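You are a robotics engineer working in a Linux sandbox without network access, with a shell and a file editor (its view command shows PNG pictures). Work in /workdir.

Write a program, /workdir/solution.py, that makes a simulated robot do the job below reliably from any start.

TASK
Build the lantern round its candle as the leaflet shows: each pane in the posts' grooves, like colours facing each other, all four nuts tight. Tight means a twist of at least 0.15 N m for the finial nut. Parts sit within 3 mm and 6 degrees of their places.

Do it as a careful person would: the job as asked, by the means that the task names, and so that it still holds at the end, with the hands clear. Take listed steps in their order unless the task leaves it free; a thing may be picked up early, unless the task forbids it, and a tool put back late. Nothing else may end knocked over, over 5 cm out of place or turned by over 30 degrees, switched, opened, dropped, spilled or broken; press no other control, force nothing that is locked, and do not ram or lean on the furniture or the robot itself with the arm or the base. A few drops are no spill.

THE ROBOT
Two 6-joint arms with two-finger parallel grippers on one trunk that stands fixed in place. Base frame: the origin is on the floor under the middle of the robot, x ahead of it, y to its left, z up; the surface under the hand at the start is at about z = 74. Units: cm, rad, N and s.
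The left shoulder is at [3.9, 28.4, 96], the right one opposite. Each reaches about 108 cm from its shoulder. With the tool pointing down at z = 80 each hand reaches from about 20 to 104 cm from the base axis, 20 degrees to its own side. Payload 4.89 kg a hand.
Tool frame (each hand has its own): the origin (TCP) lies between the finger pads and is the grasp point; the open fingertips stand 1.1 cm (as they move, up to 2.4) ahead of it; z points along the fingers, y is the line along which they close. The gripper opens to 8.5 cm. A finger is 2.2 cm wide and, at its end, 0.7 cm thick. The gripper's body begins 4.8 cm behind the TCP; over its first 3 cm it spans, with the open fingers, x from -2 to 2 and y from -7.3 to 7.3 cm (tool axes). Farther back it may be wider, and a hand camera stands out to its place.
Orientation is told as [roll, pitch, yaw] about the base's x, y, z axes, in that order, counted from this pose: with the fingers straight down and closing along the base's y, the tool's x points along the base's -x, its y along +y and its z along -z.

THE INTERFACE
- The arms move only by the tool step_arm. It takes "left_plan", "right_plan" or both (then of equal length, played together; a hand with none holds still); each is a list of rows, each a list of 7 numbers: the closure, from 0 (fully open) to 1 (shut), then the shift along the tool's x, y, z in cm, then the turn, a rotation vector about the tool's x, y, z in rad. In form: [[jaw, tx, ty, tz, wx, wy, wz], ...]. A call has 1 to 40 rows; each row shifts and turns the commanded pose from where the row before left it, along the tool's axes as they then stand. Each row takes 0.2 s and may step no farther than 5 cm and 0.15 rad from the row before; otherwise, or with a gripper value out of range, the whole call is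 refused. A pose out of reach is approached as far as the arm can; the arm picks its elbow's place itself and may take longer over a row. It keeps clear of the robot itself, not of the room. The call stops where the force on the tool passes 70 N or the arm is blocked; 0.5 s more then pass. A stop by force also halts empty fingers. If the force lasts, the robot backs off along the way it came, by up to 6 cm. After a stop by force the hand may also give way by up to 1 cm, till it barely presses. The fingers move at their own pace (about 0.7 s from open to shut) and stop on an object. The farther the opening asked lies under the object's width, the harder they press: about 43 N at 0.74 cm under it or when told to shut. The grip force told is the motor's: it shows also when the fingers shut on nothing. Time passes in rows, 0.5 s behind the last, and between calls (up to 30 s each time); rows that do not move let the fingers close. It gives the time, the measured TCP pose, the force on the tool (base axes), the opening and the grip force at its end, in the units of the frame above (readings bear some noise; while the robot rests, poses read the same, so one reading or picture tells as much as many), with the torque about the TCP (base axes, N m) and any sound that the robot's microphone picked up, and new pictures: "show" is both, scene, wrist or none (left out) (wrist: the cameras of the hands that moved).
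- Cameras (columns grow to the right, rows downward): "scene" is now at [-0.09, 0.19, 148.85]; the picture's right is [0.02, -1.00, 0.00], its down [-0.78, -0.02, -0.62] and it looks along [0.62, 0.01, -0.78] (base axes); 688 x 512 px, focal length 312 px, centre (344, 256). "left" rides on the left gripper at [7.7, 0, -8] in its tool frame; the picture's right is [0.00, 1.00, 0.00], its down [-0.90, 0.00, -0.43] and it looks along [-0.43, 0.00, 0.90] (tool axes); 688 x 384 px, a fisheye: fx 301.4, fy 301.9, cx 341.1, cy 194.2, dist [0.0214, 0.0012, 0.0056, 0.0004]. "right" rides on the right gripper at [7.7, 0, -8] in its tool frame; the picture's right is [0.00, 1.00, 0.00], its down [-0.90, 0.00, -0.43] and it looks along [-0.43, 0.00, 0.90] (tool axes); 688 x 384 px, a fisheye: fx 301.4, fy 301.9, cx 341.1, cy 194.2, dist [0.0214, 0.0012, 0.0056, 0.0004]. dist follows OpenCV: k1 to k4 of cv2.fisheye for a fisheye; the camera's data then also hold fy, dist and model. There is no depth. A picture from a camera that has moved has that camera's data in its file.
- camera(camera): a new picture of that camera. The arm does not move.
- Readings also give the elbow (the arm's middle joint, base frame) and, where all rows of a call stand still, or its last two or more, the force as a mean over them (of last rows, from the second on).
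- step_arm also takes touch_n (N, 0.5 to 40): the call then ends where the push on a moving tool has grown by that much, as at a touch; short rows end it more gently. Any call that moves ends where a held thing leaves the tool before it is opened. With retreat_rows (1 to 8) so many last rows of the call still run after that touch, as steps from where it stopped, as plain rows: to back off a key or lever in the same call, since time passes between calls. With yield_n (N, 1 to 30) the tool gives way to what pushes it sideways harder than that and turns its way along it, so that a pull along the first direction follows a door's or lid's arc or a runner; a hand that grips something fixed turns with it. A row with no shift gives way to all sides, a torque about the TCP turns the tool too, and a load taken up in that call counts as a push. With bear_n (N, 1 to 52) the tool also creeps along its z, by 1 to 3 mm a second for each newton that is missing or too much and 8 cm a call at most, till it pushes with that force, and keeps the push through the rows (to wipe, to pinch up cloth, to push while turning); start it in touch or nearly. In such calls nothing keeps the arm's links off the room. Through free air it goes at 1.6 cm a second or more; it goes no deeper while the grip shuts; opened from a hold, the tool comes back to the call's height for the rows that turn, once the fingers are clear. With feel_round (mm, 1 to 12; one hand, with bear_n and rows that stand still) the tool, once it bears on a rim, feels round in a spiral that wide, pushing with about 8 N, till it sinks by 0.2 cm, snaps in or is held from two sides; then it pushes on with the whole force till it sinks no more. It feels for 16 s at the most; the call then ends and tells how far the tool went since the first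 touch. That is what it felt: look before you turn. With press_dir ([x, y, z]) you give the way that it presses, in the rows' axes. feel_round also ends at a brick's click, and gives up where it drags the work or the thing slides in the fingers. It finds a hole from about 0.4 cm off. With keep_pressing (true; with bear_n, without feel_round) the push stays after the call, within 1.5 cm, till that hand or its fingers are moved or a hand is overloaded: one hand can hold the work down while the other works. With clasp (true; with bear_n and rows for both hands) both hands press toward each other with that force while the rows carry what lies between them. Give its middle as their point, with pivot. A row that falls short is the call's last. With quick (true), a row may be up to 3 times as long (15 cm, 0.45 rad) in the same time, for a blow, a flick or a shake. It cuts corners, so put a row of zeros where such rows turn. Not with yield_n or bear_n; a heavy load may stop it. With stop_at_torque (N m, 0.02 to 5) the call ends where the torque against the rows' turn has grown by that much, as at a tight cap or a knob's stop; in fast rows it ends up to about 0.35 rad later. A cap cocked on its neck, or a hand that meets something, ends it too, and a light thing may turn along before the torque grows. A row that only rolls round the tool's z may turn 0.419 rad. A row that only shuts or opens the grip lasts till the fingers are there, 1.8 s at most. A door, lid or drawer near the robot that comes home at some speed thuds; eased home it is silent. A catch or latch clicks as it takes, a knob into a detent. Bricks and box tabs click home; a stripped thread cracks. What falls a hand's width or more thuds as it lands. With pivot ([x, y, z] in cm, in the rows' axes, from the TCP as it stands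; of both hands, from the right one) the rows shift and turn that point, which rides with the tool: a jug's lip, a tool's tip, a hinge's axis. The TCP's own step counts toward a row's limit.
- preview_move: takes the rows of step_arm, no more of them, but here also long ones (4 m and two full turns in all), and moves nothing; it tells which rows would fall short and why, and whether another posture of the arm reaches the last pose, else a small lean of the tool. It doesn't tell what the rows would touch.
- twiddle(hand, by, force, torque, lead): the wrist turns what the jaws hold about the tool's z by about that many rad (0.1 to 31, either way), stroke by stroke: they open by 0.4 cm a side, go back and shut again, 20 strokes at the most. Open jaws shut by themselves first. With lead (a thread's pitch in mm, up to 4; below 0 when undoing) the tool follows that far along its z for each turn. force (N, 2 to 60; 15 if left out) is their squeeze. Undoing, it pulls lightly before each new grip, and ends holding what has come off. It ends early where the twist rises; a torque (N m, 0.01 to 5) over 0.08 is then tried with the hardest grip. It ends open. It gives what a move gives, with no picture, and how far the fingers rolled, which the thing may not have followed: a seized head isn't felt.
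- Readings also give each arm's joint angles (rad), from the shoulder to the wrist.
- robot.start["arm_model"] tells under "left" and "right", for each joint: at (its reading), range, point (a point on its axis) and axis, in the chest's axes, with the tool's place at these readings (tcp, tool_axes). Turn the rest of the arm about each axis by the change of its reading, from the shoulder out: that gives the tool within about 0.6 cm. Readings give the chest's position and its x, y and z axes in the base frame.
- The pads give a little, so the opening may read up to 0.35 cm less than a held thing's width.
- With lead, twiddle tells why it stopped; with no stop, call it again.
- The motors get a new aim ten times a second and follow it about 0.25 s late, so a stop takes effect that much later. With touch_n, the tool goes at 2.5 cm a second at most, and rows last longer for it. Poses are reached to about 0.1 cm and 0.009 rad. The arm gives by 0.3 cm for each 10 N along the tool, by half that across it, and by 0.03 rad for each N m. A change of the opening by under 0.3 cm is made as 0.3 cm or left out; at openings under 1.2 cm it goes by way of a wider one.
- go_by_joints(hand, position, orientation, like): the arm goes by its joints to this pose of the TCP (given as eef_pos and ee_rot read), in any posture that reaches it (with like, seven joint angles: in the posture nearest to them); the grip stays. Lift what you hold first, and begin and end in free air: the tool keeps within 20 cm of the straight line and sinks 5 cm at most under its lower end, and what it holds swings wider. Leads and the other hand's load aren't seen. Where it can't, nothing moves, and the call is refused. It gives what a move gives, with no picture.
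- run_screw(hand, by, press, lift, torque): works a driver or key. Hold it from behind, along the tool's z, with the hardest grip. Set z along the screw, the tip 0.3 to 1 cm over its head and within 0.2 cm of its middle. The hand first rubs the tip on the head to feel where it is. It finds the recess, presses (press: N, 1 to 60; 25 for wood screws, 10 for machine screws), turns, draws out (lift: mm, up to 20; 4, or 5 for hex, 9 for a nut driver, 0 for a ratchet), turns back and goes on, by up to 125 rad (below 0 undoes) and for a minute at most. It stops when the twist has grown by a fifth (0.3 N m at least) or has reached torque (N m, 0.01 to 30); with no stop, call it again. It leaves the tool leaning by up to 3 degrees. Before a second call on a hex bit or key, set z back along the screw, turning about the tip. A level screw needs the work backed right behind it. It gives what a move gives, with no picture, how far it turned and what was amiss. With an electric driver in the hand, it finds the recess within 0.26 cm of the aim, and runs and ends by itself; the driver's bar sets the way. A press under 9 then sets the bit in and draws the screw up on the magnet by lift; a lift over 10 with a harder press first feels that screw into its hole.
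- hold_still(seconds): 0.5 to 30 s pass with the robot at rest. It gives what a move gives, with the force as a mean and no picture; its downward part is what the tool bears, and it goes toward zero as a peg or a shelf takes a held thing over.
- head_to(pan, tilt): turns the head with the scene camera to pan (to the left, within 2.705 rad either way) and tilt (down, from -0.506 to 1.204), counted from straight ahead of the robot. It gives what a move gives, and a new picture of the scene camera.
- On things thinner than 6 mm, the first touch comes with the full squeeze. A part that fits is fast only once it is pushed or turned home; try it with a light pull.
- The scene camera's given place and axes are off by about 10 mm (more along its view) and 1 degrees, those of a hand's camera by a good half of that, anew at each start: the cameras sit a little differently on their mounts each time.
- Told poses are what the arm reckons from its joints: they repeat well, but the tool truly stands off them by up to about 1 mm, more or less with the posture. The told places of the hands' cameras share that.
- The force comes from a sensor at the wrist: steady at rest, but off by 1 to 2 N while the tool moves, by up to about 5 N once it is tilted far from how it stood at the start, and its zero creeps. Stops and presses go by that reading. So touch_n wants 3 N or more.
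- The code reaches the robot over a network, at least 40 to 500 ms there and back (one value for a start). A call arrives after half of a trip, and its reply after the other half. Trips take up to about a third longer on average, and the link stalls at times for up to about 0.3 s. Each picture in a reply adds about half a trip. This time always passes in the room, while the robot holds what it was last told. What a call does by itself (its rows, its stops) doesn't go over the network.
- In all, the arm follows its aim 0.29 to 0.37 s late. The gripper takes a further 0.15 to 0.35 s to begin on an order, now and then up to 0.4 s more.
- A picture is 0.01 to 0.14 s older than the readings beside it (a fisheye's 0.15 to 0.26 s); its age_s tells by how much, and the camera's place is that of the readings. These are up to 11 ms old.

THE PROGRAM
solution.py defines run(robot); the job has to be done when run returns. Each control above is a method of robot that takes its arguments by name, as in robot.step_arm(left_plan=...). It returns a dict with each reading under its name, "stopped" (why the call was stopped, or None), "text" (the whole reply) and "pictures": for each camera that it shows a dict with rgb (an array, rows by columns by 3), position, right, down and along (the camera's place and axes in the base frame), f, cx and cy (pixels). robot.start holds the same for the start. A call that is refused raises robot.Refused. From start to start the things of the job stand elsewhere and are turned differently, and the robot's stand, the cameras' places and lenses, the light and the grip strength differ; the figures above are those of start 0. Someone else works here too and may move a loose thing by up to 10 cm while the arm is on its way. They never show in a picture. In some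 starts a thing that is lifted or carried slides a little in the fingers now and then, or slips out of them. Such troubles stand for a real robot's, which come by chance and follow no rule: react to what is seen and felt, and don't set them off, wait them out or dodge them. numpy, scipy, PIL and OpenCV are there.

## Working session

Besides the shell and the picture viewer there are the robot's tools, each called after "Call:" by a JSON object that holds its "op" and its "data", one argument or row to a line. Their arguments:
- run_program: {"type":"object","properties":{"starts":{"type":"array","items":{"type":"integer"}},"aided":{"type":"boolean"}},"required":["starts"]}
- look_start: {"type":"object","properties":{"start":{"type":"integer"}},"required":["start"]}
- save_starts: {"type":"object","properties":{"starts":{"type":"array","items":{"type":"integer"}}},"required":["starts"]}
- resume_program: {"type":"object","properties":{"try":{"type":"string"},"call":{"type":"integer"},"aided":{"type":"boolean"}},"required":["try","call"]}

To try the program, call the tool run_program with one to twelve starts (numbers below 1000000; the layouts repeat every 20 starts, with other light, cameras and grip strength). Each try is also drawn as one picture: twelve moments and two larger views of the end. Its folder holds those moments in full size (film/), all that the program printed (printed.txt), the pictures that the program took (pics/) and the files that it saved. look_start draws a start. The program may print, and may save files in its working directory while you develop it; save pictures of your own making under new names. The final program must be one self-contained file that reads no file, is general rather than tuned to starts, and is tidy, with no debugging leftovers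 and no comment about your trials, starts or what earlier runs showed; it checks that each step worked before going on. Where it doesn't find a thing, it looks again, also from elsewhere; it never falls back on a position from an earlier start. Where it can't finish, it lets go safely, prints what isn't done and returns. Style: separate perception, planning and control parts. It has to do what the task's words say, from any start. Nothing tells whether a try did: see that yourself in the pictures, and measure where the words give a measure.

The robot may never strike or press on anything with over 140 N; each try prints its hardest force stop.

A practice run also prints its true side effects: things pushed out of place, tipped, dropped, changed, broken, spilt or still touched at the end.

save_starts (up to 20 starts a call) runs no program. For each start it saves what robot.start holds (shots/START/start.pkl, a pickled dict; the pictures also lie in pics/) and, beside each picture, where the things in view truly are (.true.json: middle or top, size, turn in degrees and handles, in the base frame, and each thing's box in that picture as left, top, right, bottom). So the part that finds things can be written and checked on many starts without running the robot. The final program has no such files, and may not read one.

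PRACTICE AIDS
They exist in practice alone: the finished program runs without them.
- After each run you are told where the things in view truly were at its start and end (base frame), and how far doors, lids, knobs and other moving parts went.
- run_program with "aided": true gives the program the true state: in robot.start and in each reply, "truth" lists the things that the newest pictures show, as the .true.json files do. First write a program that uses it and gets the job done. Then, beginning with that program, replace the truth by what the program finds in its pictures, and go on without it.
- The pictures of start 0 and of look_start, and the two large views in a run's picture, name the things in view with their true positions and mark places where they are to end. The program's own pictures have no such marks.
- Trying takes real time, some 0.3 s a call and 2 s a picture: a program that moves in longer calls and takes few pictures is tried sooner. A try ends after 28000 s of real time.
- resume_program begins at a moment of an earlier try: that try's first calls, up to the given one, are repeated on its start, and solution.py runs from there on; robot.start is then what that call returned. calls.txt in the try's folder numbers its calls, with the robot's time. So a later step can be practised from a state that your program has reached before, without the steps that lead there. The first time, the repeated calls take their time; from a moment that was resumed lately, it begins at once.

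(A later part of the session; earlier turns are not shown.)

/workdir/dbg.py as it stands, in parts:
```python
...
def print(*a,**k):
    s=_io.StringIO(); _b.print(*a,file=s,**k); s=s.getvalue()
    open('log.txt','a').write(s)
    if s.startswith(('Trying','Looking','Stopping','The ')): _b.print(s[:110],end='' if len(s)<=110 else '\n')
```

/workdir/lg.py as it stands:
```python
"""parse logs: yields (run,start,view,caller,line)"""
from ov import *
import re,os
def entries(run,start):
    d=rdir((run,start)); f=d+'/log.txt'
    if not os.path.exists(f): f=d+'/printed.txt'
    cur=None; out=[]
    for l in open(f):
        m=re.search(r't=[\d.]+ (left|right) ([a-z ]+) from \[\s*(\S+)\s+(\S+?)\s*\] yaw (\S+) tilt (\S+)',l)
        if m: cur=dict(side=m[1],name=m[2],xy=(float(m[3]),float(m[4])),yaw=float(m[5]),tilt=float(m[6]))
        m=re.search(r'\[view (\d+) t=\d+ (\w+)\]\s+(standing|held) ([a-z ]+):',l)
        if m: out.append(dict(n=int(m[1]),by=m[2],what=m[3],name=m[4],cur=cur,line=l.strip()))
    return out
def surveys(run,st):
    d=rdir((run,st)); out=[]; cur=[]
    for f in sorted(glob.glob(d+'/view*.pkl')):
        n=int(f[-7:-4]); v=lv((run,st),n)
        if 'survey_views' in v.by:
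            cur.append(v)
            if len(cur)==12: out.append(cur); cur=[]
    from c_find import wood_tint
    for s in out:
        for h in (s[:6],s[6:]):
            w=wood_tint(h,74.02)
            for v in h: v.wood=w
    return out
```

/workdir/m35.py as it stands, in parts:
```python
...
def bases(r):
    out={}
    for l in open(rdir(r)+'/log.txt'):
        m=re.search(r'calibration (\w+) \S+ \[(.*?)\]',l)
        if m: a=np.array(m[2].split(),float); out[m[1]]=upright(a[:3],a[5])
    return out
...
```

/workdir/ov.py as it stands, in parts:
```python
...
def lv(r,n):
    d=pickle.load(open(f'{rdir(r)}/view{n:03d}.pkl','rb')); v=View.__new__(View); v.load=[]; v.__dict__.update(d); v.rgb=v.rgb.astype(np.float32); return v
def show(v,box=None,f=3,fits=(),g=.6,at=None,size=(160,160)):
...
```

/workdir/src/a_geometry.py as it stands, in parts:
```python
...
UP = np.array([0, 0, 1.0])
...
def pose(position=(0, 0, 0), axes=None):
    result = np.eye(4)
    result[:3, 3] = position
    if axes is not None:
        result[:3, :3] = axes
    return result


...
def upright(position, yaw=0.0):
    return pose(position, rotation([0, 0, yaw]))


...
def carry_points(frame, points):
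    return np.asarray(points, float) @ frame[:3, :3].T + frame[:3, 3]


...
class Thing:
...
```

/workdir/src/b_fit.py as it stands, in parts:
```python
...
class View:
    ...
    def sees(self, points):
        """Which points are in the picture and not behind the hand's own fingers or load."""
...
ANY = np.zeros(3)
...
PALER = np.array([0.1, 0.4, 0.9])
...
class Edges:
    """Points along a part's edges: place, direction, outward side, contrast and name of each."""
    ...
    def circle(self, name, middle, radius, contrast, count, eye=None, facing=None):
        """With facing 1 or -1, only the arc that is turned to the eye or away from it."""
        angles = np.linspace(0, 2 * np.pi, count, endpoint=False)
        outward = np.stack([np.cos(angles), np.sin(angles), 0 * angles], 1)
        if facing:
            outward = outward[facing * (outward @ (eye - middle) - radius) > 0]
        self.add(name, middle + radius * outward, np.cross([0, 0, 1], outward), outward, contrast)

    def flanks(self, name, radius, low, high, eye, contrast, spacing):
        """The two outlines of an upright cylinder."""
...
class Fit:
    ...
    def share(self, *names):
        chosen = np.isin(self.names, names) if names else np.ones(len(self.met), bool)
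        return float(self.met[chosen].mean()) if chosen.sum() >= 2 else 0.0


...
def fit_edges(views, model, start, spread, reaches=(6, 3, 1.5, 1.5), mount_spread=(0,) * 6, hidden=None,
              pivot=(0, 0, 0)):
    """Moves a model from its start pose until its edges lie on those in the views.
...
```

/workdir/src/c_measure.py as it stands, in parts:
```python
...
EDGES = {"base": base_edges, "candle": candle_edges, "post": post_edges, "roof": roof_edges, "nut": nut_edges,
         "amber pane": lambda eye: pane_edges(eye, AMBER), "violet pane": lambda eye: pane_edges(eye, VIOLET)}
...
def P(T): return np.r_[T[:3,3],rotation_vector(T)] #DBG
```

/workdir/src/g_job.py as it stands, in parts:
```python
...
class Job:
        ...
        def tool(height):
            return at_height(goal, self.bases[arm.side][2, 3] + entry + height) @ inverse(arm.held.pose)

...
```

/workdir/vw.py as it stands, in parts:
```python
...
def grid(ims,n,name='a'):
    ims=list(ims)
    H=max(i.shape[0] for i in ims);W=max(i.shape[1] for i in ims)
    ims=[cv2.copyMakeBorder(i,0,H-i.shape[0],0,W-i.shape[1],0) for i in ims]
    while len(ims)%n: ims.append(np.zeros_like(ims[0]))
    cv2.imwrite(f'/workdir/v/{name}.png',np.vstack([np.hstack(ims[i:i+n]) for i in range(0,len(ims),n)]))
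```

Call:
{"op": "run_program", "data": {
  "starts": [12,14,15,16,17,18,19,0,1,2,6,7]
}}

```text
start 12: the program ran to its end; ended at 724 s after 307 calls; force stops 0; side effects: none; picture: runs/021_start12/film.png
truly, at the start (base frame, cm): lantern candle middle [59.4, -15.5, 76.9], turned -15.0 degrees; grooved post middle [65.3, 19.3, 80.9], turned -81.0 degrees; grooved post middle [66.3, 12.8, 80.9], turned -81.0 degrees; grooved post middle [71.8, 20.3, 80.9], turned -81.0 degrees; grooved post middle [72.9, 13.8, 80.9], turned -81.0 degrees; amber pane middle [75.4, -21.6, 80.2], turned -5.0 degrees; violet pane middle [74.3, -33.5, 80.2], turned -5.0 degrees; amber pane middle [75.0, -25.6, 80.2], turned -5.0 degrees; violet pane middle [74.6, -29.5, 80.2], turned -5.0 degrees; lantern roof middle [39.7, 13.6, 76.1], turned 131.0 degrees; finial nut middle [53.4, -5.5, 75.1], turned 75.0 degrees; finial nut middle [54.9, -24.4, 75.1], turned 132.0 degrees; finial nut middle [76.4, -5.3, 75.1], turned 99.0 degrees; finial nut middle [75.6, -38.8, 75.1], turned 88.0 degrees; pane rack middle [74.8, -27.5, 75.7], turned -95.0 degrees; peg board middle [69.1, 16.6, 75.5], turned -81.0 degrees
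truly, at the end (base frame, cm): lantern candle middle [65.9, -2.5, 78.1], turned -45.0 degrees; grooved post middle [64.9, 30.0, 75.0], turned 57.0 degrees; grooved post middle [60.8, -7.8, 80.7], turned 0.0 degrees; grooved post middle [60.8, 2.7, 80.7], turned -90.0 degrees; grooved post middle [71.3, 2.7, 80.7], turned -180.0 degrees; amber pane middle [75.4, -21.6, 80.2], turned -5.0 degrees; violet pane middle [74.3, -33.5, 80.2], turned -5.0 degrees; amber pane middle [75.0, -25.6, 80.2], turned -5.0 degrees; violet pane middle [74.6, -29.5, 80.2], turned -5.0 degrees; lantern roof middle [39.7, 13.6, 76.1], turned 131.0 degrees; finial nut middle [53.4, -5.5, 75.1], turned 75.0 degrees; finial nut middle [54.9, -24.4, 75.1], turned 132.0 degrees; finial nut middle [47.5, -16.3, 75.1], turned -22.0 degrees; finial nut middle [75.6, -38.8, 75.1], turned 88.0 degrees
Looking again: the post left the left hand.
Looking again: no post is to be seen.
Looking again: no post is to be seen.
Looking again: no post is to be seen.
Stopping: no post is to be seen. Not done: post, amber pane, amber pane, violet pane, violet pane, roof, nut,

start 14: the simulator could not run this start; take another

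start 15: the program ran to its end; ended at 1441 s after 625 calls; force stops 0; side effects: none; picture: runs/021_start15/film.png
truly, at the start (base frame, cm): lantern candle middle [83.8, 5.2, 76.9], turned 24.0 degrees; grooved post middle [77.1, 31.3, 80.9], turned -99.0 degrees; grooved post middle [76.1, 24.7, 80.9], turned -99.0 degrees; grooved post middle [83.6, 30.2, 80.9], turned -99.0 degrees; grooved post middle [82.6, 23.7, 80.9], turned -99.0 degrees; amber pane middle [66.4, -9.7, 80.2], turned 2.0 degrees; violet pane middle [66.9, -21.7, 80.2], turned 2.0 degrees; amber pane middle [66.6, -13.7, 80.2], turned 2.0 degrees; violet pane middle [66.7, -17.7, 80.2], turned 2.0 degrees; lantern roof middle [57.2, 28.8, 76.1], turned 109.0 degrees; finial nut middle [95.4, -22.8, 75.1], turned -3.0 degrees; finial nut middle [43.7, -6.6, 75.1], turned 121.0 degrees; finial nut middle [78.9, -26.0, 75.1], turned 42.0 degrees; finial nut middle [85.0, -4.7, 75.1], turned -6.0 degrees; pane rack middle [66.7, -15.7, 75.7], turned -88.0 degrees; lantern base middle [71.0, 7.5, 80.7], turned -90.0 degrees
truly, at the end (base frame, cm): grooved post middle [65.7, 2.3, 80.7], turned 0.0 degrees; grooved post middle [76.1, 2.2, 80.7], turned 90.0 degrees; grooved post middle [65.8, 12.8, 80.7], turned -91.0 degrees; amber pane middle [65.8, 7.6, 80.6], turned 90.0 degrees; violet pane middle [70.9, 2.2, 80.6], turned 0.0 degrees; lantern roof middle [70.9, 7.5, 88.3], turned 89.0 degrees; finial nut middle [76.2, 12.7, 87.6], turned 92.0 degrees; finial nut middle [76.1, 2.3, 87.6], turned 158.0 degrees; finial nut middle [65.8, 12.7, 87.6], turned 164.0 degrees; finial nut middle [65.7, 2.3, 87.6], turned -102.0 degrees
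Looking again: the fingers didn't close on the nut.
The lantern is built, and its four nuts are tight.

start 16: the program ran to its end; ended at 725 s after 316 calls; force stops 0; side effects: none; picture: runs/021_start16/film.png
truly, at the start (base frame, cm): lantern candle middle [48.4, 7.3, 76.9], turned -147.0 degrees; grooved post middle [75.0, 24.6, 80.9], turned -56.0 degrees; grooved post middle [78.7, 19.1, 80.9], turned -56.0 degrees; grooved post middle [80.5, 28.2, 80.9], turned -56.0 degrees; grooved post middle [84.1, 22.7, 80.9], turned -56.0 degrees; amber pane middle [63.8, -11.8, 80.2], turned 36.0 degrees; violet pane middle [70.9, -21.5, 80.2], turned 36.0 degrees; amber pane middle [66.2, -15.0, 80.2], turned 36.0 degrees; violet pane middle [68.6, -18.3, 80.2], turned 36.0 degrees; lantern roof middle [57.6, 22.4, 76.1], turned -154.0 degrees; finial nut middle [56.3, 9.5, 75.1], turned -129.0 degrees; finial nut middle [59.3, -1.8, 75.1], turned 10.0 degrees; finial nut middle [53.4, -24.6, 75.1], turned -131.0 degrees; finial nut middle [54.5, -2.2, 75.1], turned 116.0 degrees; pane rack middle [67.4, -16.7, 75.7], turned -54.0 degrees; peg board middle [79.6, 23.6, 75.5], turned -56.0 degrees
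truly, at the end (base frame, cm): lantern candle middle [70.9, 2.5, 78.1], turned -146.0 degrees; grooved post middle [43.6, 35.8, 75.0], turned 0.0 degrees; grooved post middle [65.7, -2.7, 80.7], turned 0.0 degrees; grooved post middle [65.8, 7.7, 80.7], turned -90.0 degrees; grooved post middle [76.2, 7.7, 80.7], turned -180.0 degrees; amber pane middle [63.8, -11.8, 80.2], turned 36.0 degrees; violet pane middle [70.9, -21.5, 80.2], turned 36.0 degrees; amber pane middle [66.2, -15.0, 80.2], turned 36.0 degrees; violet pane middle [68.6, -18.3, 80.2], turned 36.0 degrees; lantern roof middle [57.6, 22.4, 76.1], turned -154.0 degrees; finial nut middle [56.3, 9.5, 75.1], turned -129.0 degrees; finial nut middle [48.7, -10.9, 75.1], turned 7.0 degrees; finial nut middle [53.4, -24.6, 75.1], turned -131.0 degrees; finial nut middle [54.5, -2.2, 75.1], turned 116.0 degrees
Looking again: the post has slid in the fingers.
Looking again: no post is to be seen.
Looking again: no post is to be seen.
Looking again: no post is to be seen.
Stopping: no post is to be seen. Not done: post, amber pane, amber pane, violet pane, violet pane, roof, nut,

start 17: the program ran to its end; ended at 1463 s after 593 calls; force stops 0; side effects: none; picture: runs/021_start17/film.png
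truly, at the start (base frame, cm): lantern candle middle [70.7, -10.7, 76.9], turned 5.0 degrees; grooved post middle [72.1, 30.8, 80.9], turned -58.0 degrees; grooved post middle [75.5, 25.2, 80.9], turned -58.0 degrees; grooved post middle [77.7, 34.3, 80.9], turned -58.0 degrees; grooved post middle [81.1, 28.7, 80.9], turned -58.0 degrees; amber pane middle [82.9, -4.1, 80.2], turned -8.0 degrees; violet pane middle [81.2, -16.0, 80.2], turned -8.0 degrees; amber pane middle [82.4, -8.1, 80.2], turned -8.0 degrees; violet pane middle [81.8, -12.0, 80.2], turned -8.0 degrees; lantern roof middle [48.9, 17.3, 76.1], turned -110.0 degrees; finial nut middle [85.4, 10.4, 75.1], turned 73.0 degrees; finial nut middle [44.1, -20.7, 75.1], turned -52.0 degrees; finial nut middle [50.7, -16.7, 75.1], turned -117.0 degrees; finial nut middle [60.0, -11.5, 75.1], turned -44.0 degrees; peg board middle [76.6, 29.8, 75.5], turned -58.0 degrees; lantern base middle [71.0, 7.5, 80.7], turned -90.0 degrees
truly, at the end (base frame, cm): grooved post middle [76.3, 2.3, 80.7], turned 93.0 degrees; grooved post middle [65.9, 2.3, 80.7], turned 0.0 degrees; grooved post middle [65.8, 12.6, 80.7], turned -89.0 degrees; grooved post middle [76.2, 12.8, 80.7], turned 180.0 degrees; amber pane middle [76.3, 7.6, 80.6], turned -90.0 degrees; violet pane middle [71.1, 2.3, 80.6], turned 0.0 degrees; amber pane middle [65.8, 7.5, 80.6], turned -90.0 degrees; lantern roof middle [71.1, 7.5, 88.3], turned -90.0 degrees; finial nut middle [76.2, 12.7, 87.6], turned -18.0 degrees; finial nut middle [76.3, 2.3, 87.6], turned -18.0 degrees; finial nut middle [65.8, 12.6, 87.6], turned -88.0 degrees; finial nut middle [65.9, 2.2, 87.6], turned 105.0 degrees
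The lantern is built, and its four nuts are tight.

start 18: the program ran to its end; ended at 1936 s after 736 calls; force stops 0; side effects: none; picture: runs/021_start18/film.png
truly, at the start (base frame, cm): lantern candle middle [88.3, 10.9, 76.9], turned 93.0 degrees; grooved post middle [75.4, 26.7, 80.9], turned -94.0 degrees; grooved post middle [74.9, 20.1, 80.9], turned -94.0 degrees; grooved post middle [82.0, 26.2, 80.9], turned -94.0 degrees; grooved post middle [81.5, 19.6, 80.9], turned -94.0 degrees; amber pane middle [77.3, -3.6, 80.2], turned -2.0 degrees; violet pane middle [77.0, -15.6, 80.2], turned -2.0 degrees; amber pane middle [77.2, -7.6, 80.2], turned -2.0 degrees; violet pane middle [77.1, -11.6, 80.2], turned -2.0 degrees; lantern roof middle [62.5, 34.8, 76.1], turned -100.0 degrees; finial nut middle [57.5, 3.3, 75.1], turned -155.0 degrees; finial nut middle [63.9, -3.0, 75.1], turned 166.0 degrees; finial nut middle [73.5, -29.5, 75.1], turned -99.0 degrees; finial nut middle [56.7, -20.2, 75.1], turned 78.0 degrees; pane rack middle [77.1, -9.6, 75.7], turned -92.0 degrees; lantern base middle [76.0, 7.5, 80.7], turned -90.0 degrees
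truly, at the end (base frame, cm): grooved post middle [70.8, 2.3, 80.7], turned 0.0 degrees; grooved post middle [81.2, 2.2, 80.7], turned 89.0 degrees; grooved post middle [70.7, 12.7, 80.7], turned -90.0 degrees; amber pane middle [70.8, 7.6, 80.6], turned -90.0 degrees; violet pane middle [75.9, 2.3, 80.6], turned 0.0 degrees; lantern roof middle [76.0, 7.5, 88.3], turned -90.0 degrees; finial nut middle [70.8, 12.7, 87.6], turned -131.0 degrees; finial nut middle [81.2, 12.7, 87.6], turned -165.0 degrees; finial nut middle [70.8, 2.3, 87.6], turned 28.0 degrees; finial nut middle [81.2, 2.3, 87.6], turned -158.0 degrees
Looking again: the nut left the right hand.
Looking again: the nut left the right hand.
Looking again: the nut left the right hand.
The lantern is built, and its four nuts are tight.

start 19: the program ran to its end; ended at 1015 s after 420 calls; force stops 0; side effects: none; picture: runs/021_start19/film.png
truly, at the start (base frame, cm): lantern candle middle [85.2, -5.7, 76.9], turned 114.0 degrees; grooved post middle [79.0, 27.3, 80.9], turned -89.0 degrees; grooved post middle [79.1, 20.7, 80.9], turned -89.0 degrees; grooved post middle [85.6, 27.4, 80.9], turned -89.0 degrees; grooved post middle [85.7, 20.8, 80.9], turned -89.0 degrees; amber pane middle [74.0, -5.7, 80.2], turned 0.0 degrees; violet pane middle [74.1, -17.7, 80.2], turned 0.0 degrees; amber pane middle [74.0, -9.7, 80.2], turned 0.0 degrees; violet pane middle [74.1, -13.7, 80.2], turned 0.0 degrees; lantern roof middle [59.4, 34.8, 76.1], turned 80.0 degrees; finial nut middle [56.9, -17.6, 75.1], turned 170.0 degrees; finial nut middle [58.3, 17.5, 75.1], turned 6.0 degrees; finial nut middle [49.8, 0.8, 75.1], turned -2.0 degrees; finial nut middle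 [58.2, 11.9, 75.1], turned 24.0 degrees; pane rack middle [74.0, -11.7, 75.7], turned -90.0 degrees; lantern base middle [71.0, 7.5, 80.7], turned -90.0 degrees
truly, at the end (base frame, cm): lantern candle middle [71.4, 7.1, 78.1], turned 154.0 degrees; grooved post middle [66.7, 12.6, 80.7], turned -95.0 degrees; grooved post middle [65.8, 2.3, 80.7], turned -4.0 degrees; grooved post middle [52.5, 15.0, 75.0], turned 94.0 degrees; grooved post middle [77.0, 11.7, 80.7], turned 175.0 degrees; amber pane middle [74.0, -5.7, 80.2], turned 0.0 degrees; violet pane middle [74.1, -17.7, 80.2], turned 0.0 degrees; amber pane middle [74.0, -9.7, 80.2], turned 0.0 degrees; violet pane middle [74.1, -13.7, 80.2], turned 0.0 degrees; lantern roof middle [59.4, 34.8, 76.1], turned 80.0 degrees; finial nut middle [56.9, -17.6, 75.1], turned 170.0 degrees; finial nut middle [58.6, 17.6, 75.1], turned 6.0 degrees; finial nut middle [49.8, 0.8, 75.1], turned -2.0 degrees; finial nut middle [58.2, 11.9, 75.1], turned 24.0 degrees
Looking again: the candle isn't where it was seen.
Looking again: the candle isn't where it was seen.
Looking again: the post has slid in the fingers.
Looking again: no post is to be seen.
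Looking again: no post is to be seen.
Looking again: no post is to be seen.
Looking again: no post is to be seen.
Stopping: no post is to be seen. Not done: post, amber pane, amber pane, violet pane, violet pane, roof, nut,

start 0: the program ran to its end; ended at 1478 s after 572 calls; force stops 0; side effects: none; picture: runs/021_start0/film.png
truly, at the start (base frame, cm): lantern candle middle [44.0, -25.2, 76.9], turned -9.0 degrees; grooved post middle [67.8, 24.4, 80.9], turned -53.0 degrees; grooved post middle [71.7, 19.1, 80.9], turned -53.0 degrees; grooved post middle [73.0, 28.4, 80.9], turned -53.0 degrees; grooved post middle [77.0, 23.1, 80.9], turned -53.0 degrees; amber pane middle [63.6, -19.3, 80.2], turned -1.0 degrees; violet pane middle [63.3, -31.3, 80.2], turned -1.0 degrees; amber pane middle [63.5, -23.3, 80.2], turned -1.0 degrees; violet pane middle [63.4, -27.3, 80.2], turned -1.0 degrees; lantern roof middle [46.1, 6.1, 76.1], turned 128.0 degrees; finial nut middle [65.9, 10.6, 75.1], turned 155.0 degrees; finial nut middle [72.5, -18.4, 75.1], turned -103.0 degrees; finial nut middle [53.9, -14.7, 75.1], turned -51.0 degrees; finial nut middle [44.5, -11.0, 75.1], turned -150.0 degrees; pane rack middle [63.5, -25.3, 75.7], turned -91.0 degrees; peg board middle [72.4, 23.7, 75.5], turned -53.0 degrees
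truly, at the end (base frame, cm): grooved post middle [71.2, -7.6, 80.7], turned 93.0 degrees; grooved post middle [60.8, -7.7, 80.7], turned 0.0 degrees; grooved post middle [60.7, 2.7, 80.7], turned -90.0 degrees; violet pane middle [66.0, -7.7, 80.6], turned 0.0 degrees; amber pane middle [60.8, -2.4, 80.6], turned -90.0 degrees; lantern roof middle [66.0, -2.5, 88.3], turned 90.0 degrees; finial nut middle [60.8, -7.7, 87.6], turned -32.0 degrees; finial nut middle [71.2, 2.7, 87.6], turned 28.0 degrees; finial nut middle [60.8, 2.7, 87.6], turned 89.0 degrees; finial nut middle [71.2, -7.7, 87.6], turned -120.0 degrees; pane rack middle [63.5, -25.3, 75.7], turned -91.0 degrees
The lantern is built, and its four nuts are tight.

start 1: the simulator could not run this start; take another

start 2: the program ran to its end; ended at 553 s after 203 calls; force stops 0; side effects: none; picture: runs/021_start2/film.png
truly, at the start (base frame, cm): lantern candle middle [52.8, 16.5, 76.9], turned 7.0 degrees; grooved post middle [73.6, 34.0, 80.9], turned -108.0 degrees; grooved post middle [71.5, 27.7, 80.9], turned -108.0 degrees; grooved post middle [79.9, 31.9, 80.9], turned -108.0 degrees; grooved post middle [77.8, 25.6, 80.9], turned -108.0 degrees; amber pane middle [75.4, -3.3, 80.2], turned 16.0 degrees; violet pane middle [78.8, -14.8, 80.2], turned 16.0 degrees; amber pane middle [76.5, -7.2, 80.2], turned 16.0 degrees; violet pane middle [77.7, -11.0, 80.2], turned 16.0 degrees; lantern roof middle [49.4, 31.4, 76.1], turned -133.0 degrees; finial nut middle [60.6, 18.2, 75.1], turned 79.0 degrees; finial nut middle [87.3, -8.4, 75.1], turned 3.0 degrees; finial nut middle [82.8, 3.9, 75.1], turned 102.0 degrees; finial nut middle [82.4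, 15.2, 75.1], turned 27.0 degrees; pane rack middle [77.1, -9.1, 75.7], turned -74.0 degrees; lantern base middle [71.0, 12.5, 80.7], turned -90.0 degrees
truly, at the end (base frame, cm): lantern candle middle [58.9, 13.8, 76.2], turned 68.0 degrees; grooved post middle [73.6, 34.0, 80.9], turned -108.0 degrees; grooved post middle [71.5, 27.7, 80.9], turned -108.0 degrees; grooved post middle [79.9, 31.9, 80.9], turned -108.0 degrees; grooved post middle [77.8, 25.6, 80.9], turned -108.0 degrees; amber pane middle [75.4, -3.3, 80.2], turned 16.0 degrees; violet pane middle [78.8, -14.8, 80.2], turned 16.0 degrees; amber pane middle [76.5, -7.2, 80.2], turned 16.0 degrees; violet pane middle [77.7, -11.0, 80.2], turned 16.0 degrees; lantern roof middle [49.4, 31.4, 76.1], turned -133.0 degrees; finial nut middle [60.6, 18.2, 75.1], turned 79.0 degrees; finial nut middle [82.8, 3.9, 75.1], turned 102.0 degrees; finial nut middle [82.4, 15.2, 75.1], turned 27.0 degrees
Looking again: the candle left the left hand.
Looking again: no candle is to be seen.
Looking again: no candle is to be seen.
Looking again: no candle is to be seen.
Stopping: no candle is to be seen. Not done: candle, post, post, post, post, amber pane, amber pane, violet pa

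start 6: the simulator could not run this start; take another

start 7: the simulator could not run this start; take another
```

```bash
cd /workdir; for s in 12 16 19 2; do echo "=== $s"; grep -n -B9 -m1 "left the\|has slid" runs/021_start$s/log.txt | cut -c1-170; done; echo === 18; grep -n -B3 "left the" runs/021_start18/log.txt | cut -c1-170; echo === 15;  grep -n -B6 -A14 "didn't close" runs/021_start15/log.txt | cut -c1-250;  grep -n "FORCED\|turns\|caught\|SLID" runs/021_*/log.txt | cut -c1-150
```

```text
=== 12
44-   [view 41 t=365 line_up]      held post: 0.93 [ 0.008 -0.009  0.009  0.009 -0.002 -0.001]
45-      lantern: 241 0.82 [ 0.032 -0.014  0.002]
46-      lowered 6 0.01 [0.1 0.8 1.9]
47-   [view 42 t=388 confirm]      standing post: 0.94 [-0.044 -0.096 -0.005]
48-      seated [-0.044 -0.096 -0.005]
49-   [view 43 t=395 look_over]      standing post: 0.99 [0.057 0.033 0.006]
50-      grooves 0.56
51-   t=394.6 left post from [65.275 19.285] yaw -2.98 tilt 0.0 to [ 5.2 -5.2  1.2]
52-   [view 44 t=401 pick_up]      standing post: 1.00 [0.037 0.018 0.004]
53:Looking again: the post left the left hand.
=== 16
52-      seated [-0.081  0.071 -0.003]
53-   [view 45 t=390 look_over]      standing post: 1.00 [ 0.279 -0.096  0.017]
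54-      grooves 0.4
55-   t=390.3 left post from [74.972 24.542] yaw -2.55 tilt 0.0 to [ 5.2 -5.2  1.2]
56-   [view 46 t=396 pick_up]      standing post: 1.00 [0.061 0.003 0.005]
57-   [view 47 t=414 line_up]      held post: 0.54 [ 0.024  0.05   0.004  0.012  0.002 -0.001]
58-      SLID post: 0.68 [-0.198  0.012  0.273 -0.002  0.161  0.006]
59-      putting back
60-   [view 48 t=416 put_back]      SLID post: 0.75 [-0.189  0.007  0.261 -0.003  0.157  0.007]
61:Looking again: the post has slid in the fingers.
=== 19
37-      seated [-0.031  0.134  0.   ]
38-   [view 57 t=412 look_over]      standing post: 0.97 [0.027 0.209 0.02 ]
39-      grooves 0.58
40-   t=412.1 left post from [85.577 27.509] yaw -1.55 tilt 0.0 to [5.2 5.2 1.2]
41-   [view 58 t=416 pick_up]      standing post: 1.00 [0.025 0.001 0.002]
42-   [view 59 t=433 line_up]      held post: 0.47 [-0.022 -0.018 -0.036  0.012  0.001 -0.001]
43-      SLID post: 0.69 [-0.037 -0.003 -0.034  0.022  0.048 -0.002]
44-      putting back
45-   [view 60 t=436 put_back]      SLID post: 0.68 [ 0.347 -0.072 -0.508  0.014  0.004 -0.   ]
46:Looking again: the post has slid in the fingers.
=== 2
5-board 0.8
6-roof 0.67
7-rack 0.62
8-posts [0.92, 0.73, 0.87, 0.79]
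9-pane violet 0.98 0.0; -0.2; pane violet 0.98 0.1; -0.1; pane amber 0.99 0.2; 0.0; pane amber 0.97 0.2; 0.1; candle 0.87; nut 0.81; nut 0.81; nut 0.79; nut 0.79; 
10-      stock [('leaflet', 90.2, 12.5), ('board', 75.5, 29.5), ('roof', 49.2, 31.0), ('rack', 77.2, -9.2), ('post', 79.7, 31.6), ('post', 73.4, 33.7), ('post', 71.3, 27.
11-   [view 24 t=176 look_over]      standing candle: 0.96 [ 0.132 -0.054  0.   ]
12-   t=175.7 left candle from [52.882 16.446] yaw -0.0 tilt 0.0 to [0.  0.  1.2]
13-   [view 25 t=187 pick_up]      standing candle: 0.91 [0.04  0.004 0.   ]
14:Looking again: the candle left the left hand.
=== 18
110-   [view 82 t=891 look_over]      standing nut: 1.00 [-0.046 -0.054  0.   ]
111-   t=890.6 right nut from [ 73.454 -29.554] yaw -0.0 tilt 0.0 to [-5.2 -5.2 12.5]
112-   [view 83 t=897 pick_up]      standing nut: 1.00 [0.003 0.065 0.   ]
113:Looking again: the nut left the right hand.
--
120-   [view 96 t=1003 look_over]      standing nut: 1.00 [ 0.019 -0.039  0.   ]
121-   t=1003.1 right nut from [ 73.269 -29.539] yaw -0.0 tilt 0.0 to [-5.2 -5.2 12.5]
122-   [view 97 t=1009 pick_up]      standing nut: 1.00 [0.012 0.065 0.   ]
123:Looking again: the nut left the right hand.
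--
184-   [view 119 t=1643 look_over]      standing nut: 1.00 [ 0.146 -0.198  0.   ]
185-   t=1642.7 right nut from [ 56.646 -20.198] yaw -0.0 tilt 0.0 to [ 5.2 -5.2 12.5]
186-   [view 120 t=1649 pick_up]      standing nut: 1.00 [0.017 0.031 0.   ]
187:Looking again: the nut left the right hand.
=== 15
118-      stroke 1.9 [76.19 12.69 89.12] [-0.2  0.1  0.1] 0.0 2.52 stopped in row 7 (right hand): the torque grew by the amount asked; the commanded pose is now the measured one
119-      tighten 0.44
120-      turned 38.318000000000005
121-   [view 73 t=857 look_over]      standing nut: 1.00 [0.206 0.026 0.   ]
122-   t=856.8 right nut from [84.956 -4.724] yaw -0.0 tilt 0.0 to [-5.2 -5.2 12.5]
123-   [view 74 t=864 pick_up]      standing nut: 1.00 [-0.01   0.061  0.   ]
124:Looking again: the fingers didn't close on the nut.
125-      resurvey 0.8303145853193518 [-0.015  0.044  0.     0.     0.    -0.002]
126-board 0.8
127-rack 0.7
128-posts [0.0, 0.0, 0.0, 0.0]
129-pane amber 0.01 0.6; pane amber 0.02 0.8; pane amber 0.01 -0.6; pane amber 0.01 -0.6; nut 0.8; nut 0.8; nut 0.78; 
130-      stock [('leaflet', 89.8, 5.0), ('board', 79.8, 27.5), ('rack', 67.0, -15.8), ('nut', 43.8, -6.5), ('nut', 78.8, -26.0), ('nut', 86.0, 2.0)]
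131-   [view 87 t=962 look_over]      standing nut: 1.00 [0.059 0.021 0.   ]
132-   t=962.5 left nut from [86.059  2.021] yaw -2.88 tilt 0.0 to [-5.2 -5.2 12.5]
133-   [view 88 t=969 pick_up]      standing nut: 0.75 [-0.049  0.009  0.   ]
134-   [view 89 t=990 line_up]      held nut: 0.90 [-0.003 -0.014]
135-      lantern: 166 0.87 [-0.05   0.029 -0.002]
136-      nut touch [65.742  2.292 87.159]
137-      stroke -5.2 [65.68  2.28 89.71] [0.9 1.  3. ] 0.04 2.39 None
138-      pull True [65.68  2.28 89.72] [ 0.1  0.9 -0.2]
runs/021_start0/log.txt:86:FORCED TWIST
runs/021_start0/log.txt:88:      turns [0.088 0.506 0.138 3.257]
runs/021_start15/log.txt:67:      caught at 0.0 0.0 10.989529348681017 [-0.2  0.   1.5]
runs/021_start15/log.txt:68:      caught at -0.12 0.0 10.959439485057757 [-0.1  0.2  1. ]
runs/021_start15/log.txt:69:      caught at 0.12 0.0 10.829529348681007 [ 0.2 -0.1  1.7]
runs/021_start15/log.txt:70:      caught at -0.06 -0.09 10.959439485057757 [0.1 0.  1. ]
runs/021_start15/log.txt:71:      caught at -0.06 0.09 10.989529348681017 [-0.1  0.   1.5]
runs/021_start15/log.txt:80:      SLID violet pane: 0.80 [-0.001  0.086 -0.005 -0.    -0.003  0.003]
runs/021_start15/log.txt:89:      SLID violet pane: 0.81 [-0.044  0.092  0.016 -0.    -0.004  0.001]
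runs/021_start15/log.txt:95:      turns [ 1.291  1.083  0.547 -2.282]
runs/021_start16/log.txt:37:      SLID post: 0.99 [-0.176  0.054  0.436  0.     0.012 -0.001]
runs/021_start16/log.txt:58:      SLID post: 0.68 [-0.198  0.012  0.273 -0.002  0.161  0.006]
runs/021_start16/log.txt:60:   [view 48 t=416 put_back]      SLID post: 0.75 [-0.189  0.007  0.261 -0.003  0.157  0.007]
runs/021_start17/log.txt:23:      SLID post: 0.78 [-0.003 -0.011  0.059  0.004 -0.005 -0.005]
runs/021_start17/log.txt:60:      caught at 0.0 0.0 10.925121970858015 [-0.1  0.2  1.2]
runs/021_start17/log.txt:89:FORCED TWIST
runs/021_start17/log.txt:91:      turns [0.179 0.047 0.039 2.335]
runs/021_start18/log.txt:16:      caught at 0.0 0.0 0.5276241230336041 [-0.4  1.3  0.1]
runs/021_start18/log.txt:54:      SLID post: 0.99 [-0.018 -0.006  0.276 -0.001  0.018  0.002]
runs/021_start18/log.txt:57:      caught at 0.0 0.0 12.161590344879997 [-0.2  0.5 -0.1]
runs/021_start18/log.txt:58:      caught at -0.12 0.0 12.181672571615408 [-0.1  0.3  0.8]
runs/021_start18/log.txt:67:      SLID amber pane: 1.00 [ 0.001  0.011  0.658 -0.004 -0.003 -0.005]
runs/021_start18/log.txt:70:      caught at 0.0 0.0 10.8295352363385 [0.  0.6 0.7]
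runs/021_start18/log.txt:96:      caught at 0.0 0.0 11.012063285984539 [0.1 0.5 1.2]
runs/021_start18/log.txt:102:      turns [-0.218  0.053 -0.177 -1.467]
runs/021_start19/log.txt:34:      caught at 0.0 0.0 0.4048069800623182 [ 0.4 -0.4 -1.9]
runs/021_start19/log.txt:43:      SLID post: 0.69 [-0.037 -0.003 -0.034  0.022  0.048 -0.002]
runs/021_start19/log.txt:45:   [view 60 t=436 put_back]      SLID post: 0.68 [ 0.347 -0.072 -0.508  0.014  0.004 -0.   ]
```

View /workdir/runs/021_start19/film.png

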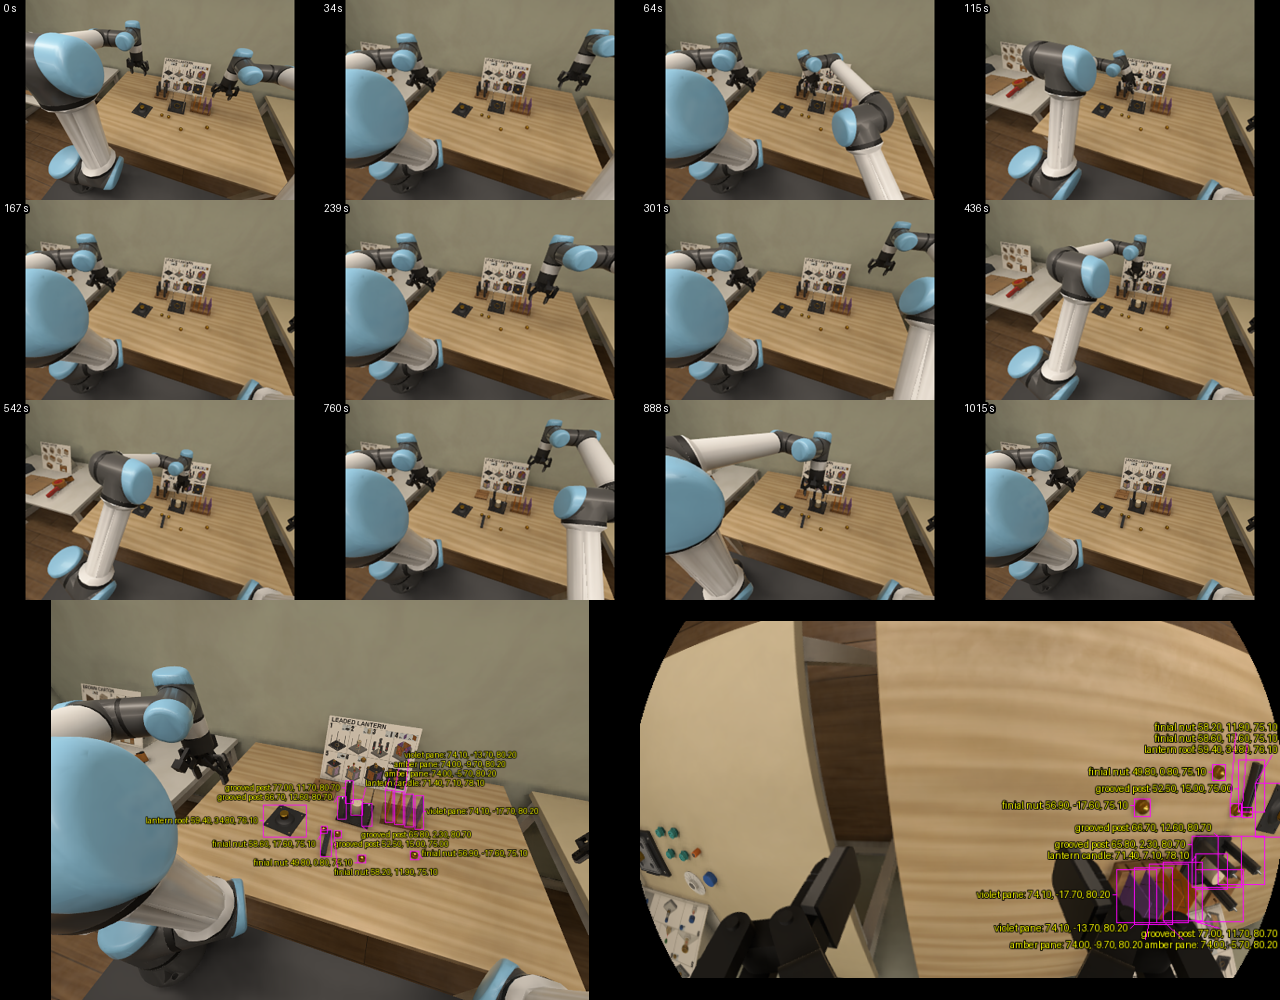

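```bash
cd /workdir && cat > m41.py <<'E'
from ov import *
from c_measure import *
ims=[]
for r,n in (((21,16),47),((21,16),48),((21,19),59),((21,19),60)):
    v=lv(r,n); held=Thing(*v.held); T=v.tool@held.pose
    print(v.opening)
    ims.append(show(v,at=carry_points(T,[0,0,6]),size=(110,260),f=3,fits=[(EDGES[held.name],T)],g=.7))
grid(ims,4)
E
python3 m41.py; sed -n 10,37p runs/021_start19/log.txt | cut -c1-200
```

```text
1.99
1.99
2.04
2.04
      stock [('leaflet', 90.2, 7.5), ('board', 82.2, 24.0), ('roof', 59.2, 34.5), ('rack', 74.2, -11.8), ('post', 85.6, 27.3), ('post', 79.0, 27.3), ('post', 79.0, 20.7), ('post', 85.6, 20.7), ('viole
   [view 24 t=156 look_over]      standing candle: 0.64 [-0.128  0.007  0.   ]
Looking again: the candle isn't where it was seen.
      resurvey 0.9601895734597157 [ 0.011  0.028  0.     0.     0.    -0.   ]
board 0.82
roof 0.78
rack 0.59
posts [0.8, 0.62, 0.77, 0.92]
pane violet 1.0 -0.2; 0.1; pane violet 1.02 -0.1; 0.1; pane amber 1.0 -0.1; 0.1; pane amber 0.99 -0.1; 0.1; candle 0.77; nut 0.83; nut 0.8; nut 0.79; nut 0.78; 
      stock [('leaflet', 90.2, 7.5), ('board', 82.2, 24.0), ('roof', 59.5, 34.5), ('rack', 74.0, -11.5), ('post', 85.6, 27.3), ('post', 79.0, 27.3), ('post', 79.0, 20.7), ('post', 85.6, 20.7), ('viole
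   [view 37 t=245 look_over]      standing candle: 0.67 [-0.105  0.023  0.   ]
Looking again: the candle isn't where it was seen.
      resurvey 0.9521988527724665 [ 0.042  0.011  0.     0.     0.    -0.   ]
board 0.8
roof 0.79
rack 0.64
posts [0.94, 0.91, 0.73, 0.93]
pane violet 1.0 0.4; -0.2; pane violet 0.99 -0.2; -0.2; pane amber 0.99 -0.1; -0.2; pane amber 1.01 0.1; -0.2; candle 0.78; nut 0.83; nut 0.83; nut 0.82; nut 0.82; 
      stock [('leaflet', 90.2, 7.5), ('board', 82.2, 24.0), ('roof', 59.2, 34.2), ('rack', 74.2, -11.8), ('post', 85.6, 27.3), ('post', 79.0, 27.3), ('post', 79.0, 20.7), ('post', 85.6, 20.7), ('viole
   [view 50 t=336 look_over]      standing candle: 0.93 [0.231 0.061 0.   ]
   t=336.3 right candle from [85.231 -5.689] yaw -2.36 tilt 0.0 to [0.  0.  1.2]
   [view 51 t=344 pick_up]      standing candle: 0.87 [-0.118 -0.091  0.   ]
   [view 52 t=361 line_up]      held candle: 0.64 [-0.089  0.086]
      lantern: 67 0.93 [ 0.054 -0.027 -0.001]
      caught at 0.0 0.0 0.4048069800623182 [ 0.4 -0.4 -1.9]
   [view 53 t=381 locate_lantern]   [view 54 t=386 locate_lantern]   [view 55 t=392 locate_lantern]      located right: 422 0.81 [ 0.014  0.011 -0.001] True
   [view 56 t=395 confirm]      standing candle: 0.73 [-0.031  0.134  0.   ]
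      seated [-0.031  0.134  0.   ]
```

View /workdir/v/a.png

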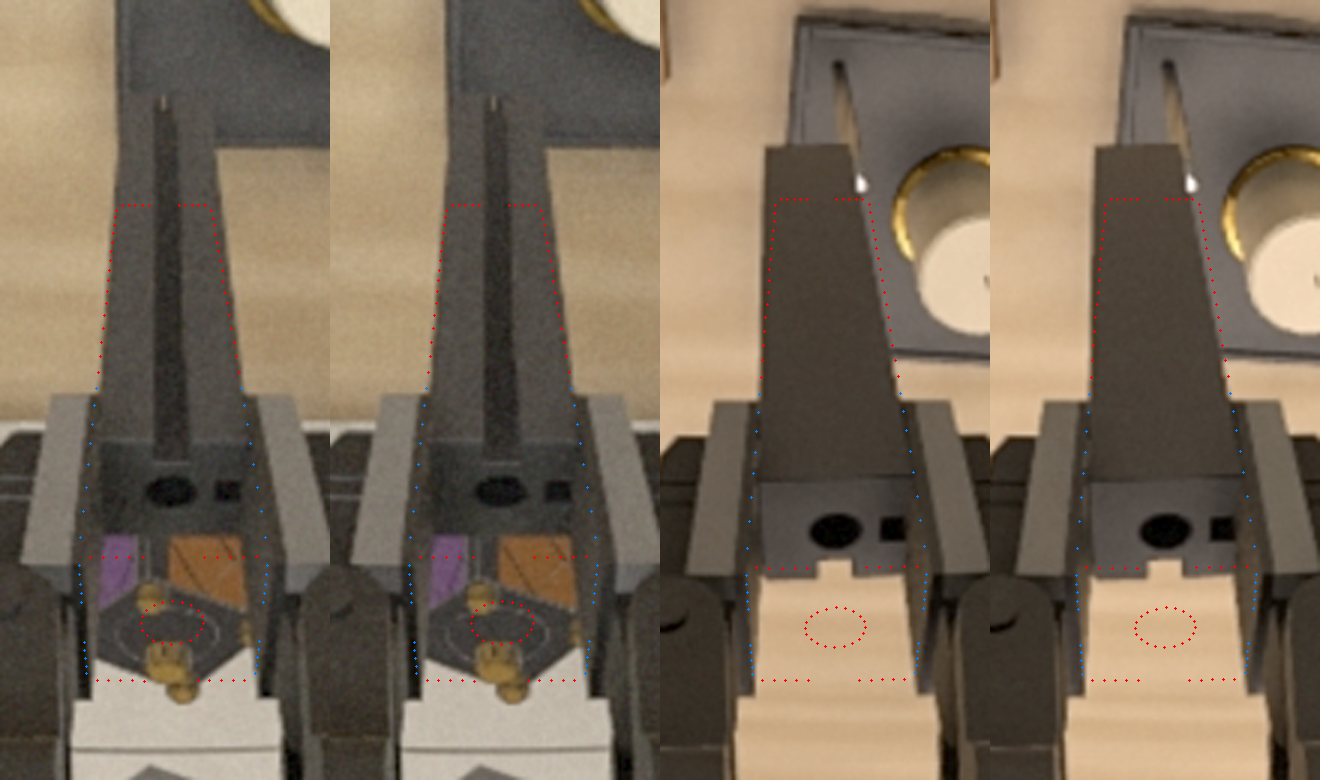

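```bash
cd /workdir && cat > m42.py <<'E'
from ov import *
from c_measure import *
ims=[]
for r,n,p in (((21,19),24,(85.2,-5.7,74.04)),((21,19),37,(85.2,-5.7,74.04)),((21,19),51,(85.2,-5.7,74.04)),((21,19),56,(71.0,7.5,75.24))):
    v=lv(r,n); T=upright(p)
    f=fit_edges([v],candle_edges,T,(.5,.5,0,0,0,0),(10,6,3,1.5,1.5)); print([round(f.share(k),2) for k in ('top','brim','flank')],P(f.pose))
    s=100 if n!=51 else 170
    ims.append(cv2.resize(show(v,at=T[:3,3]+4*UP,size=(s,s),f=4,fits=[(candle_edges,f.pose)],g=1),(340,340)))
v=lv((21,19),52); held=Thing(*v.held); T=v.tool@held.pose
ims.append(show(v,at=T[:3,3]+4*UP,size=(170,170),f=2,fits=[(candle_edges,T)],g=1))
for n in range(26,32):
    v=lv((21,2),n)
    if v.sees(np.array([[58.9,13.8,76.2]]))[0] and len(ims)<8: ims.append(show(v,at=(58.9,13.8,76.2),size=(85,85),f=4,g=1))
grid(ims,4)
E
python3 m42.py
```

```text
[0.83, 0.47, 0.55] [85.127 -5.74  74.04   0.     0.     0.   ]
[0.79, 0.47, 0.68] [85.15  -5.723 74.04   0.     0.     0.   ]
[0.66, 0.68, 0.64] [85.    -5.772 74.04   0.     0.     0.   ]
[1.0, 0.35, 0.73] [70.912  7.604 75.24   0.     0.     0.   ]
```

View /workdir/v/a.png

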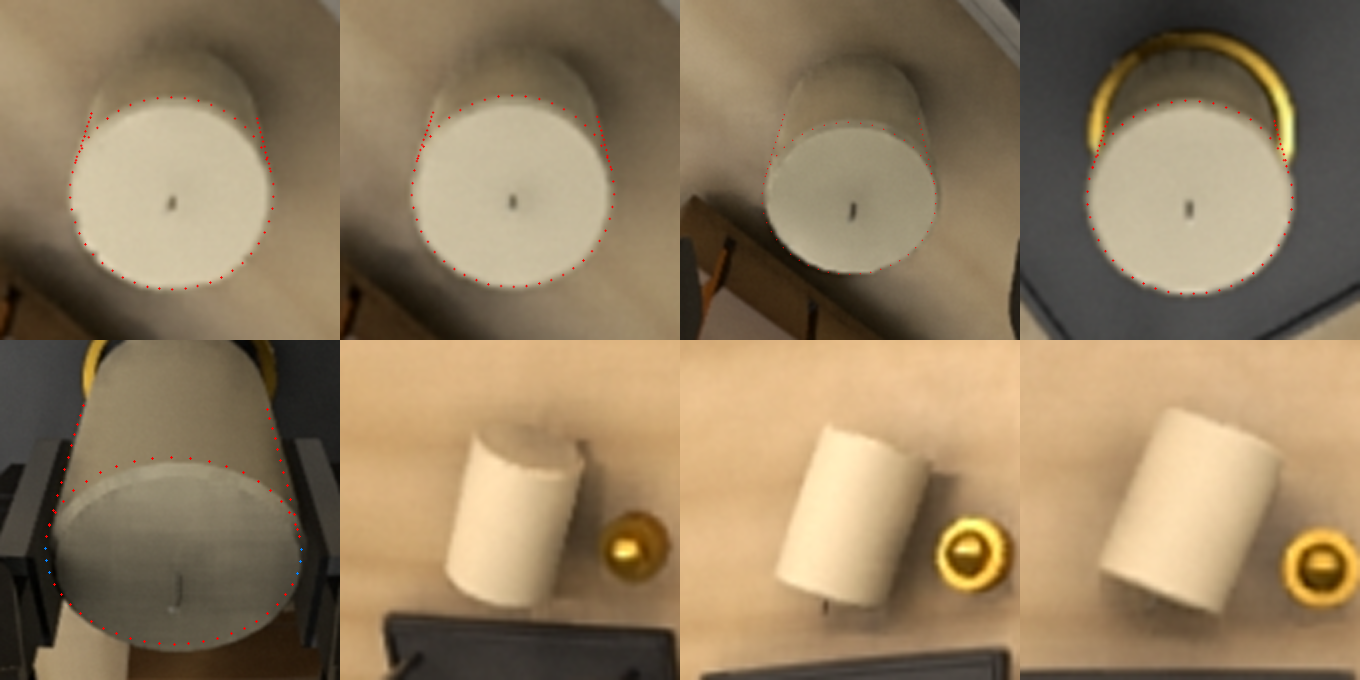

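```bash
cd /workdir && cat > m43.py <<'E'
from lg import *
from c_measure import *
from m35 import bases
cases=[]
for r in [(20,s) for s in (3,4,5,9,10,11,13)]+[(21,s) for s in (12,15,16,17,18,19,0)]:
    E=[e for e in entries(*r) if e['name']=='candle']
    pk=[e for e in E if e['by']=='pick_up'][-1]; B=bases(r)[pk['cur']['side']]
    vs=[lv(r,pk['n']-1),lv(r,pk['n'])]
    cf=[e for e in E if e['by']=='confirm'][-1]
    cases.append((r,vs,upright([*pk['cur']['xy'],B[2,3]]),lv(r,cf['n']),B@pose(1.2*UP),lv(r,pk['n']+1)))
def mk(rf,zf,rn,zn):
    def m(eye):
        e=Edges(); e.circle('top',UP*zf,rf,PALER,48,eye,-1); e.circle('brim',UP*zn,rn,ANY,48,eye,1); e.flanks('flank',2.2,1.0,5.2,eye,ANY,.4); return e
    return m
for par in ((2.2,5.45,2.2,5.45),(2.15,5.45,2.1,5.45),(2.15,5.4,2.2,5.3),(2.1,5.5,2.1,5.5),(2.2,5.35,2.1,5.5),(2.2,5.35,2.2,5.35),(2.12,5.5,2.2,5.4),(2.2,5.4,2.1,5.5),(2.15,5.45,2.15,5.45)):
    m=mk(*par); S=[];D=[];C=[];H=[]
    for r,vs,T,vc,Tc,vh in cases:
        fs=[fit_edges([v],m,T,(.5,.5,0,0,0,0),(10,6,3,1.5,1.5)) for v in vs]
        S+= [[f.share(k) for k in ('top','brim','flank')]+[f.share()] for f in fs]
        D.append((vs[1].tool[:3,:3].T@(fs[1].pose-fs[0].pose)[:3,3])[0])
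        f=fit_edges([vc],m,Tc,(.3,.3,0,0,0,0),(6,3,1.5,1.5)); C.append([(vc.tool[:3,:3].T@(f.pose-Tc)[:3,3])[0],f.share()])
        f=fit_edges([vh],m,vh.tool@Thing(*vh.held).pose,(.05,.05,.3,0,0,0),(6,3,1.5,1.5)); H.append([f.share(),(f.pose-vh.tool@Thing(*vh.held).pose)[2,3]])
    S=np.array(S);C=np.array(C);H=np.array(H)
    print(par,S.mean(0),'min',S[:,3].min().round(2),'d',np.mean(D).round(2),np.std(D).round(2),'conf',C.mean(0),C[:,0].std().round(2),C[:,1].min().round(2),'held',H.mean(0),H[:,0].min().round(2))
E
python3 m43.py
```

```text
(2.2, 5.45, 2.2, 5.45) [0.892 0.948 0.923 0.917] min 0.62 d -0.06 0.04 conf [0.004 0.941] 0.04 0.72 held [0.667 0.114] 0.59
(2.15, 5.45, 2.1, 5.45) [0.811 0.795 0.889 0.829] min 0.66 d 0.0 0.06 conf [-0.009  0.798] 0.06 0.63 held [0.637 0.01 ] 0.53
(2.15, 5.4, 2.2, 5.3) [0.938 0.927 0.916 0.928] min 0.75 d -0.08 0.05 conf [-0.052  0.947] 0.05 0.76 held [0.639 0.256] 0.55
(2.1, 5.5, 2.1, 5.5) [0.66  0.553 0.905 0.701] min 0.56 d 0.07 0.09 conf [-0.04   0.723] 0.06 0.63 held [0.617 0.001] 0.51
(2.2, 5.35, 2.1, 5.5) [0.786 0.811 0.898 0.826] min 0.66 d 0.01 0.07 conf [0.003 0.796] 0.06 0.68 held [ 0.612 -0.043] 0.55
(2.2, 5.35, 2.2, 5.35) [0.943 0.934 0.916 0.933] min 0.75 d -0.07 0.05 conf [-0.029  0.944] 0.05 0.72 held [0.661 0.21 ] 0.59
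(2.12, 5.5, 2.2, 5.4) [0.904 0.934 0.913 0.915] min 0.75 d -0.05 0.04 conf [-0.035  0.947] 0.05 0.76 held [0.652 0.137] 0.56
(2.2, 5.4, 2.1, 5.5) [0.862 0.815 0.893 0.857] min 0.74 d -0.02 0.05 conf [0.029 0.896] 0.06 0.84 held [ 0.635 -0.047] 0.58
(2.15, 5.45, 2.15, 5.45) [0.887 0.89  0.904 0.893] min 0.74 d -0.04 0.06 conf [-0.001  0.95 ] 0.06 0.88 held [0.725 0.07 ] 0.66
```

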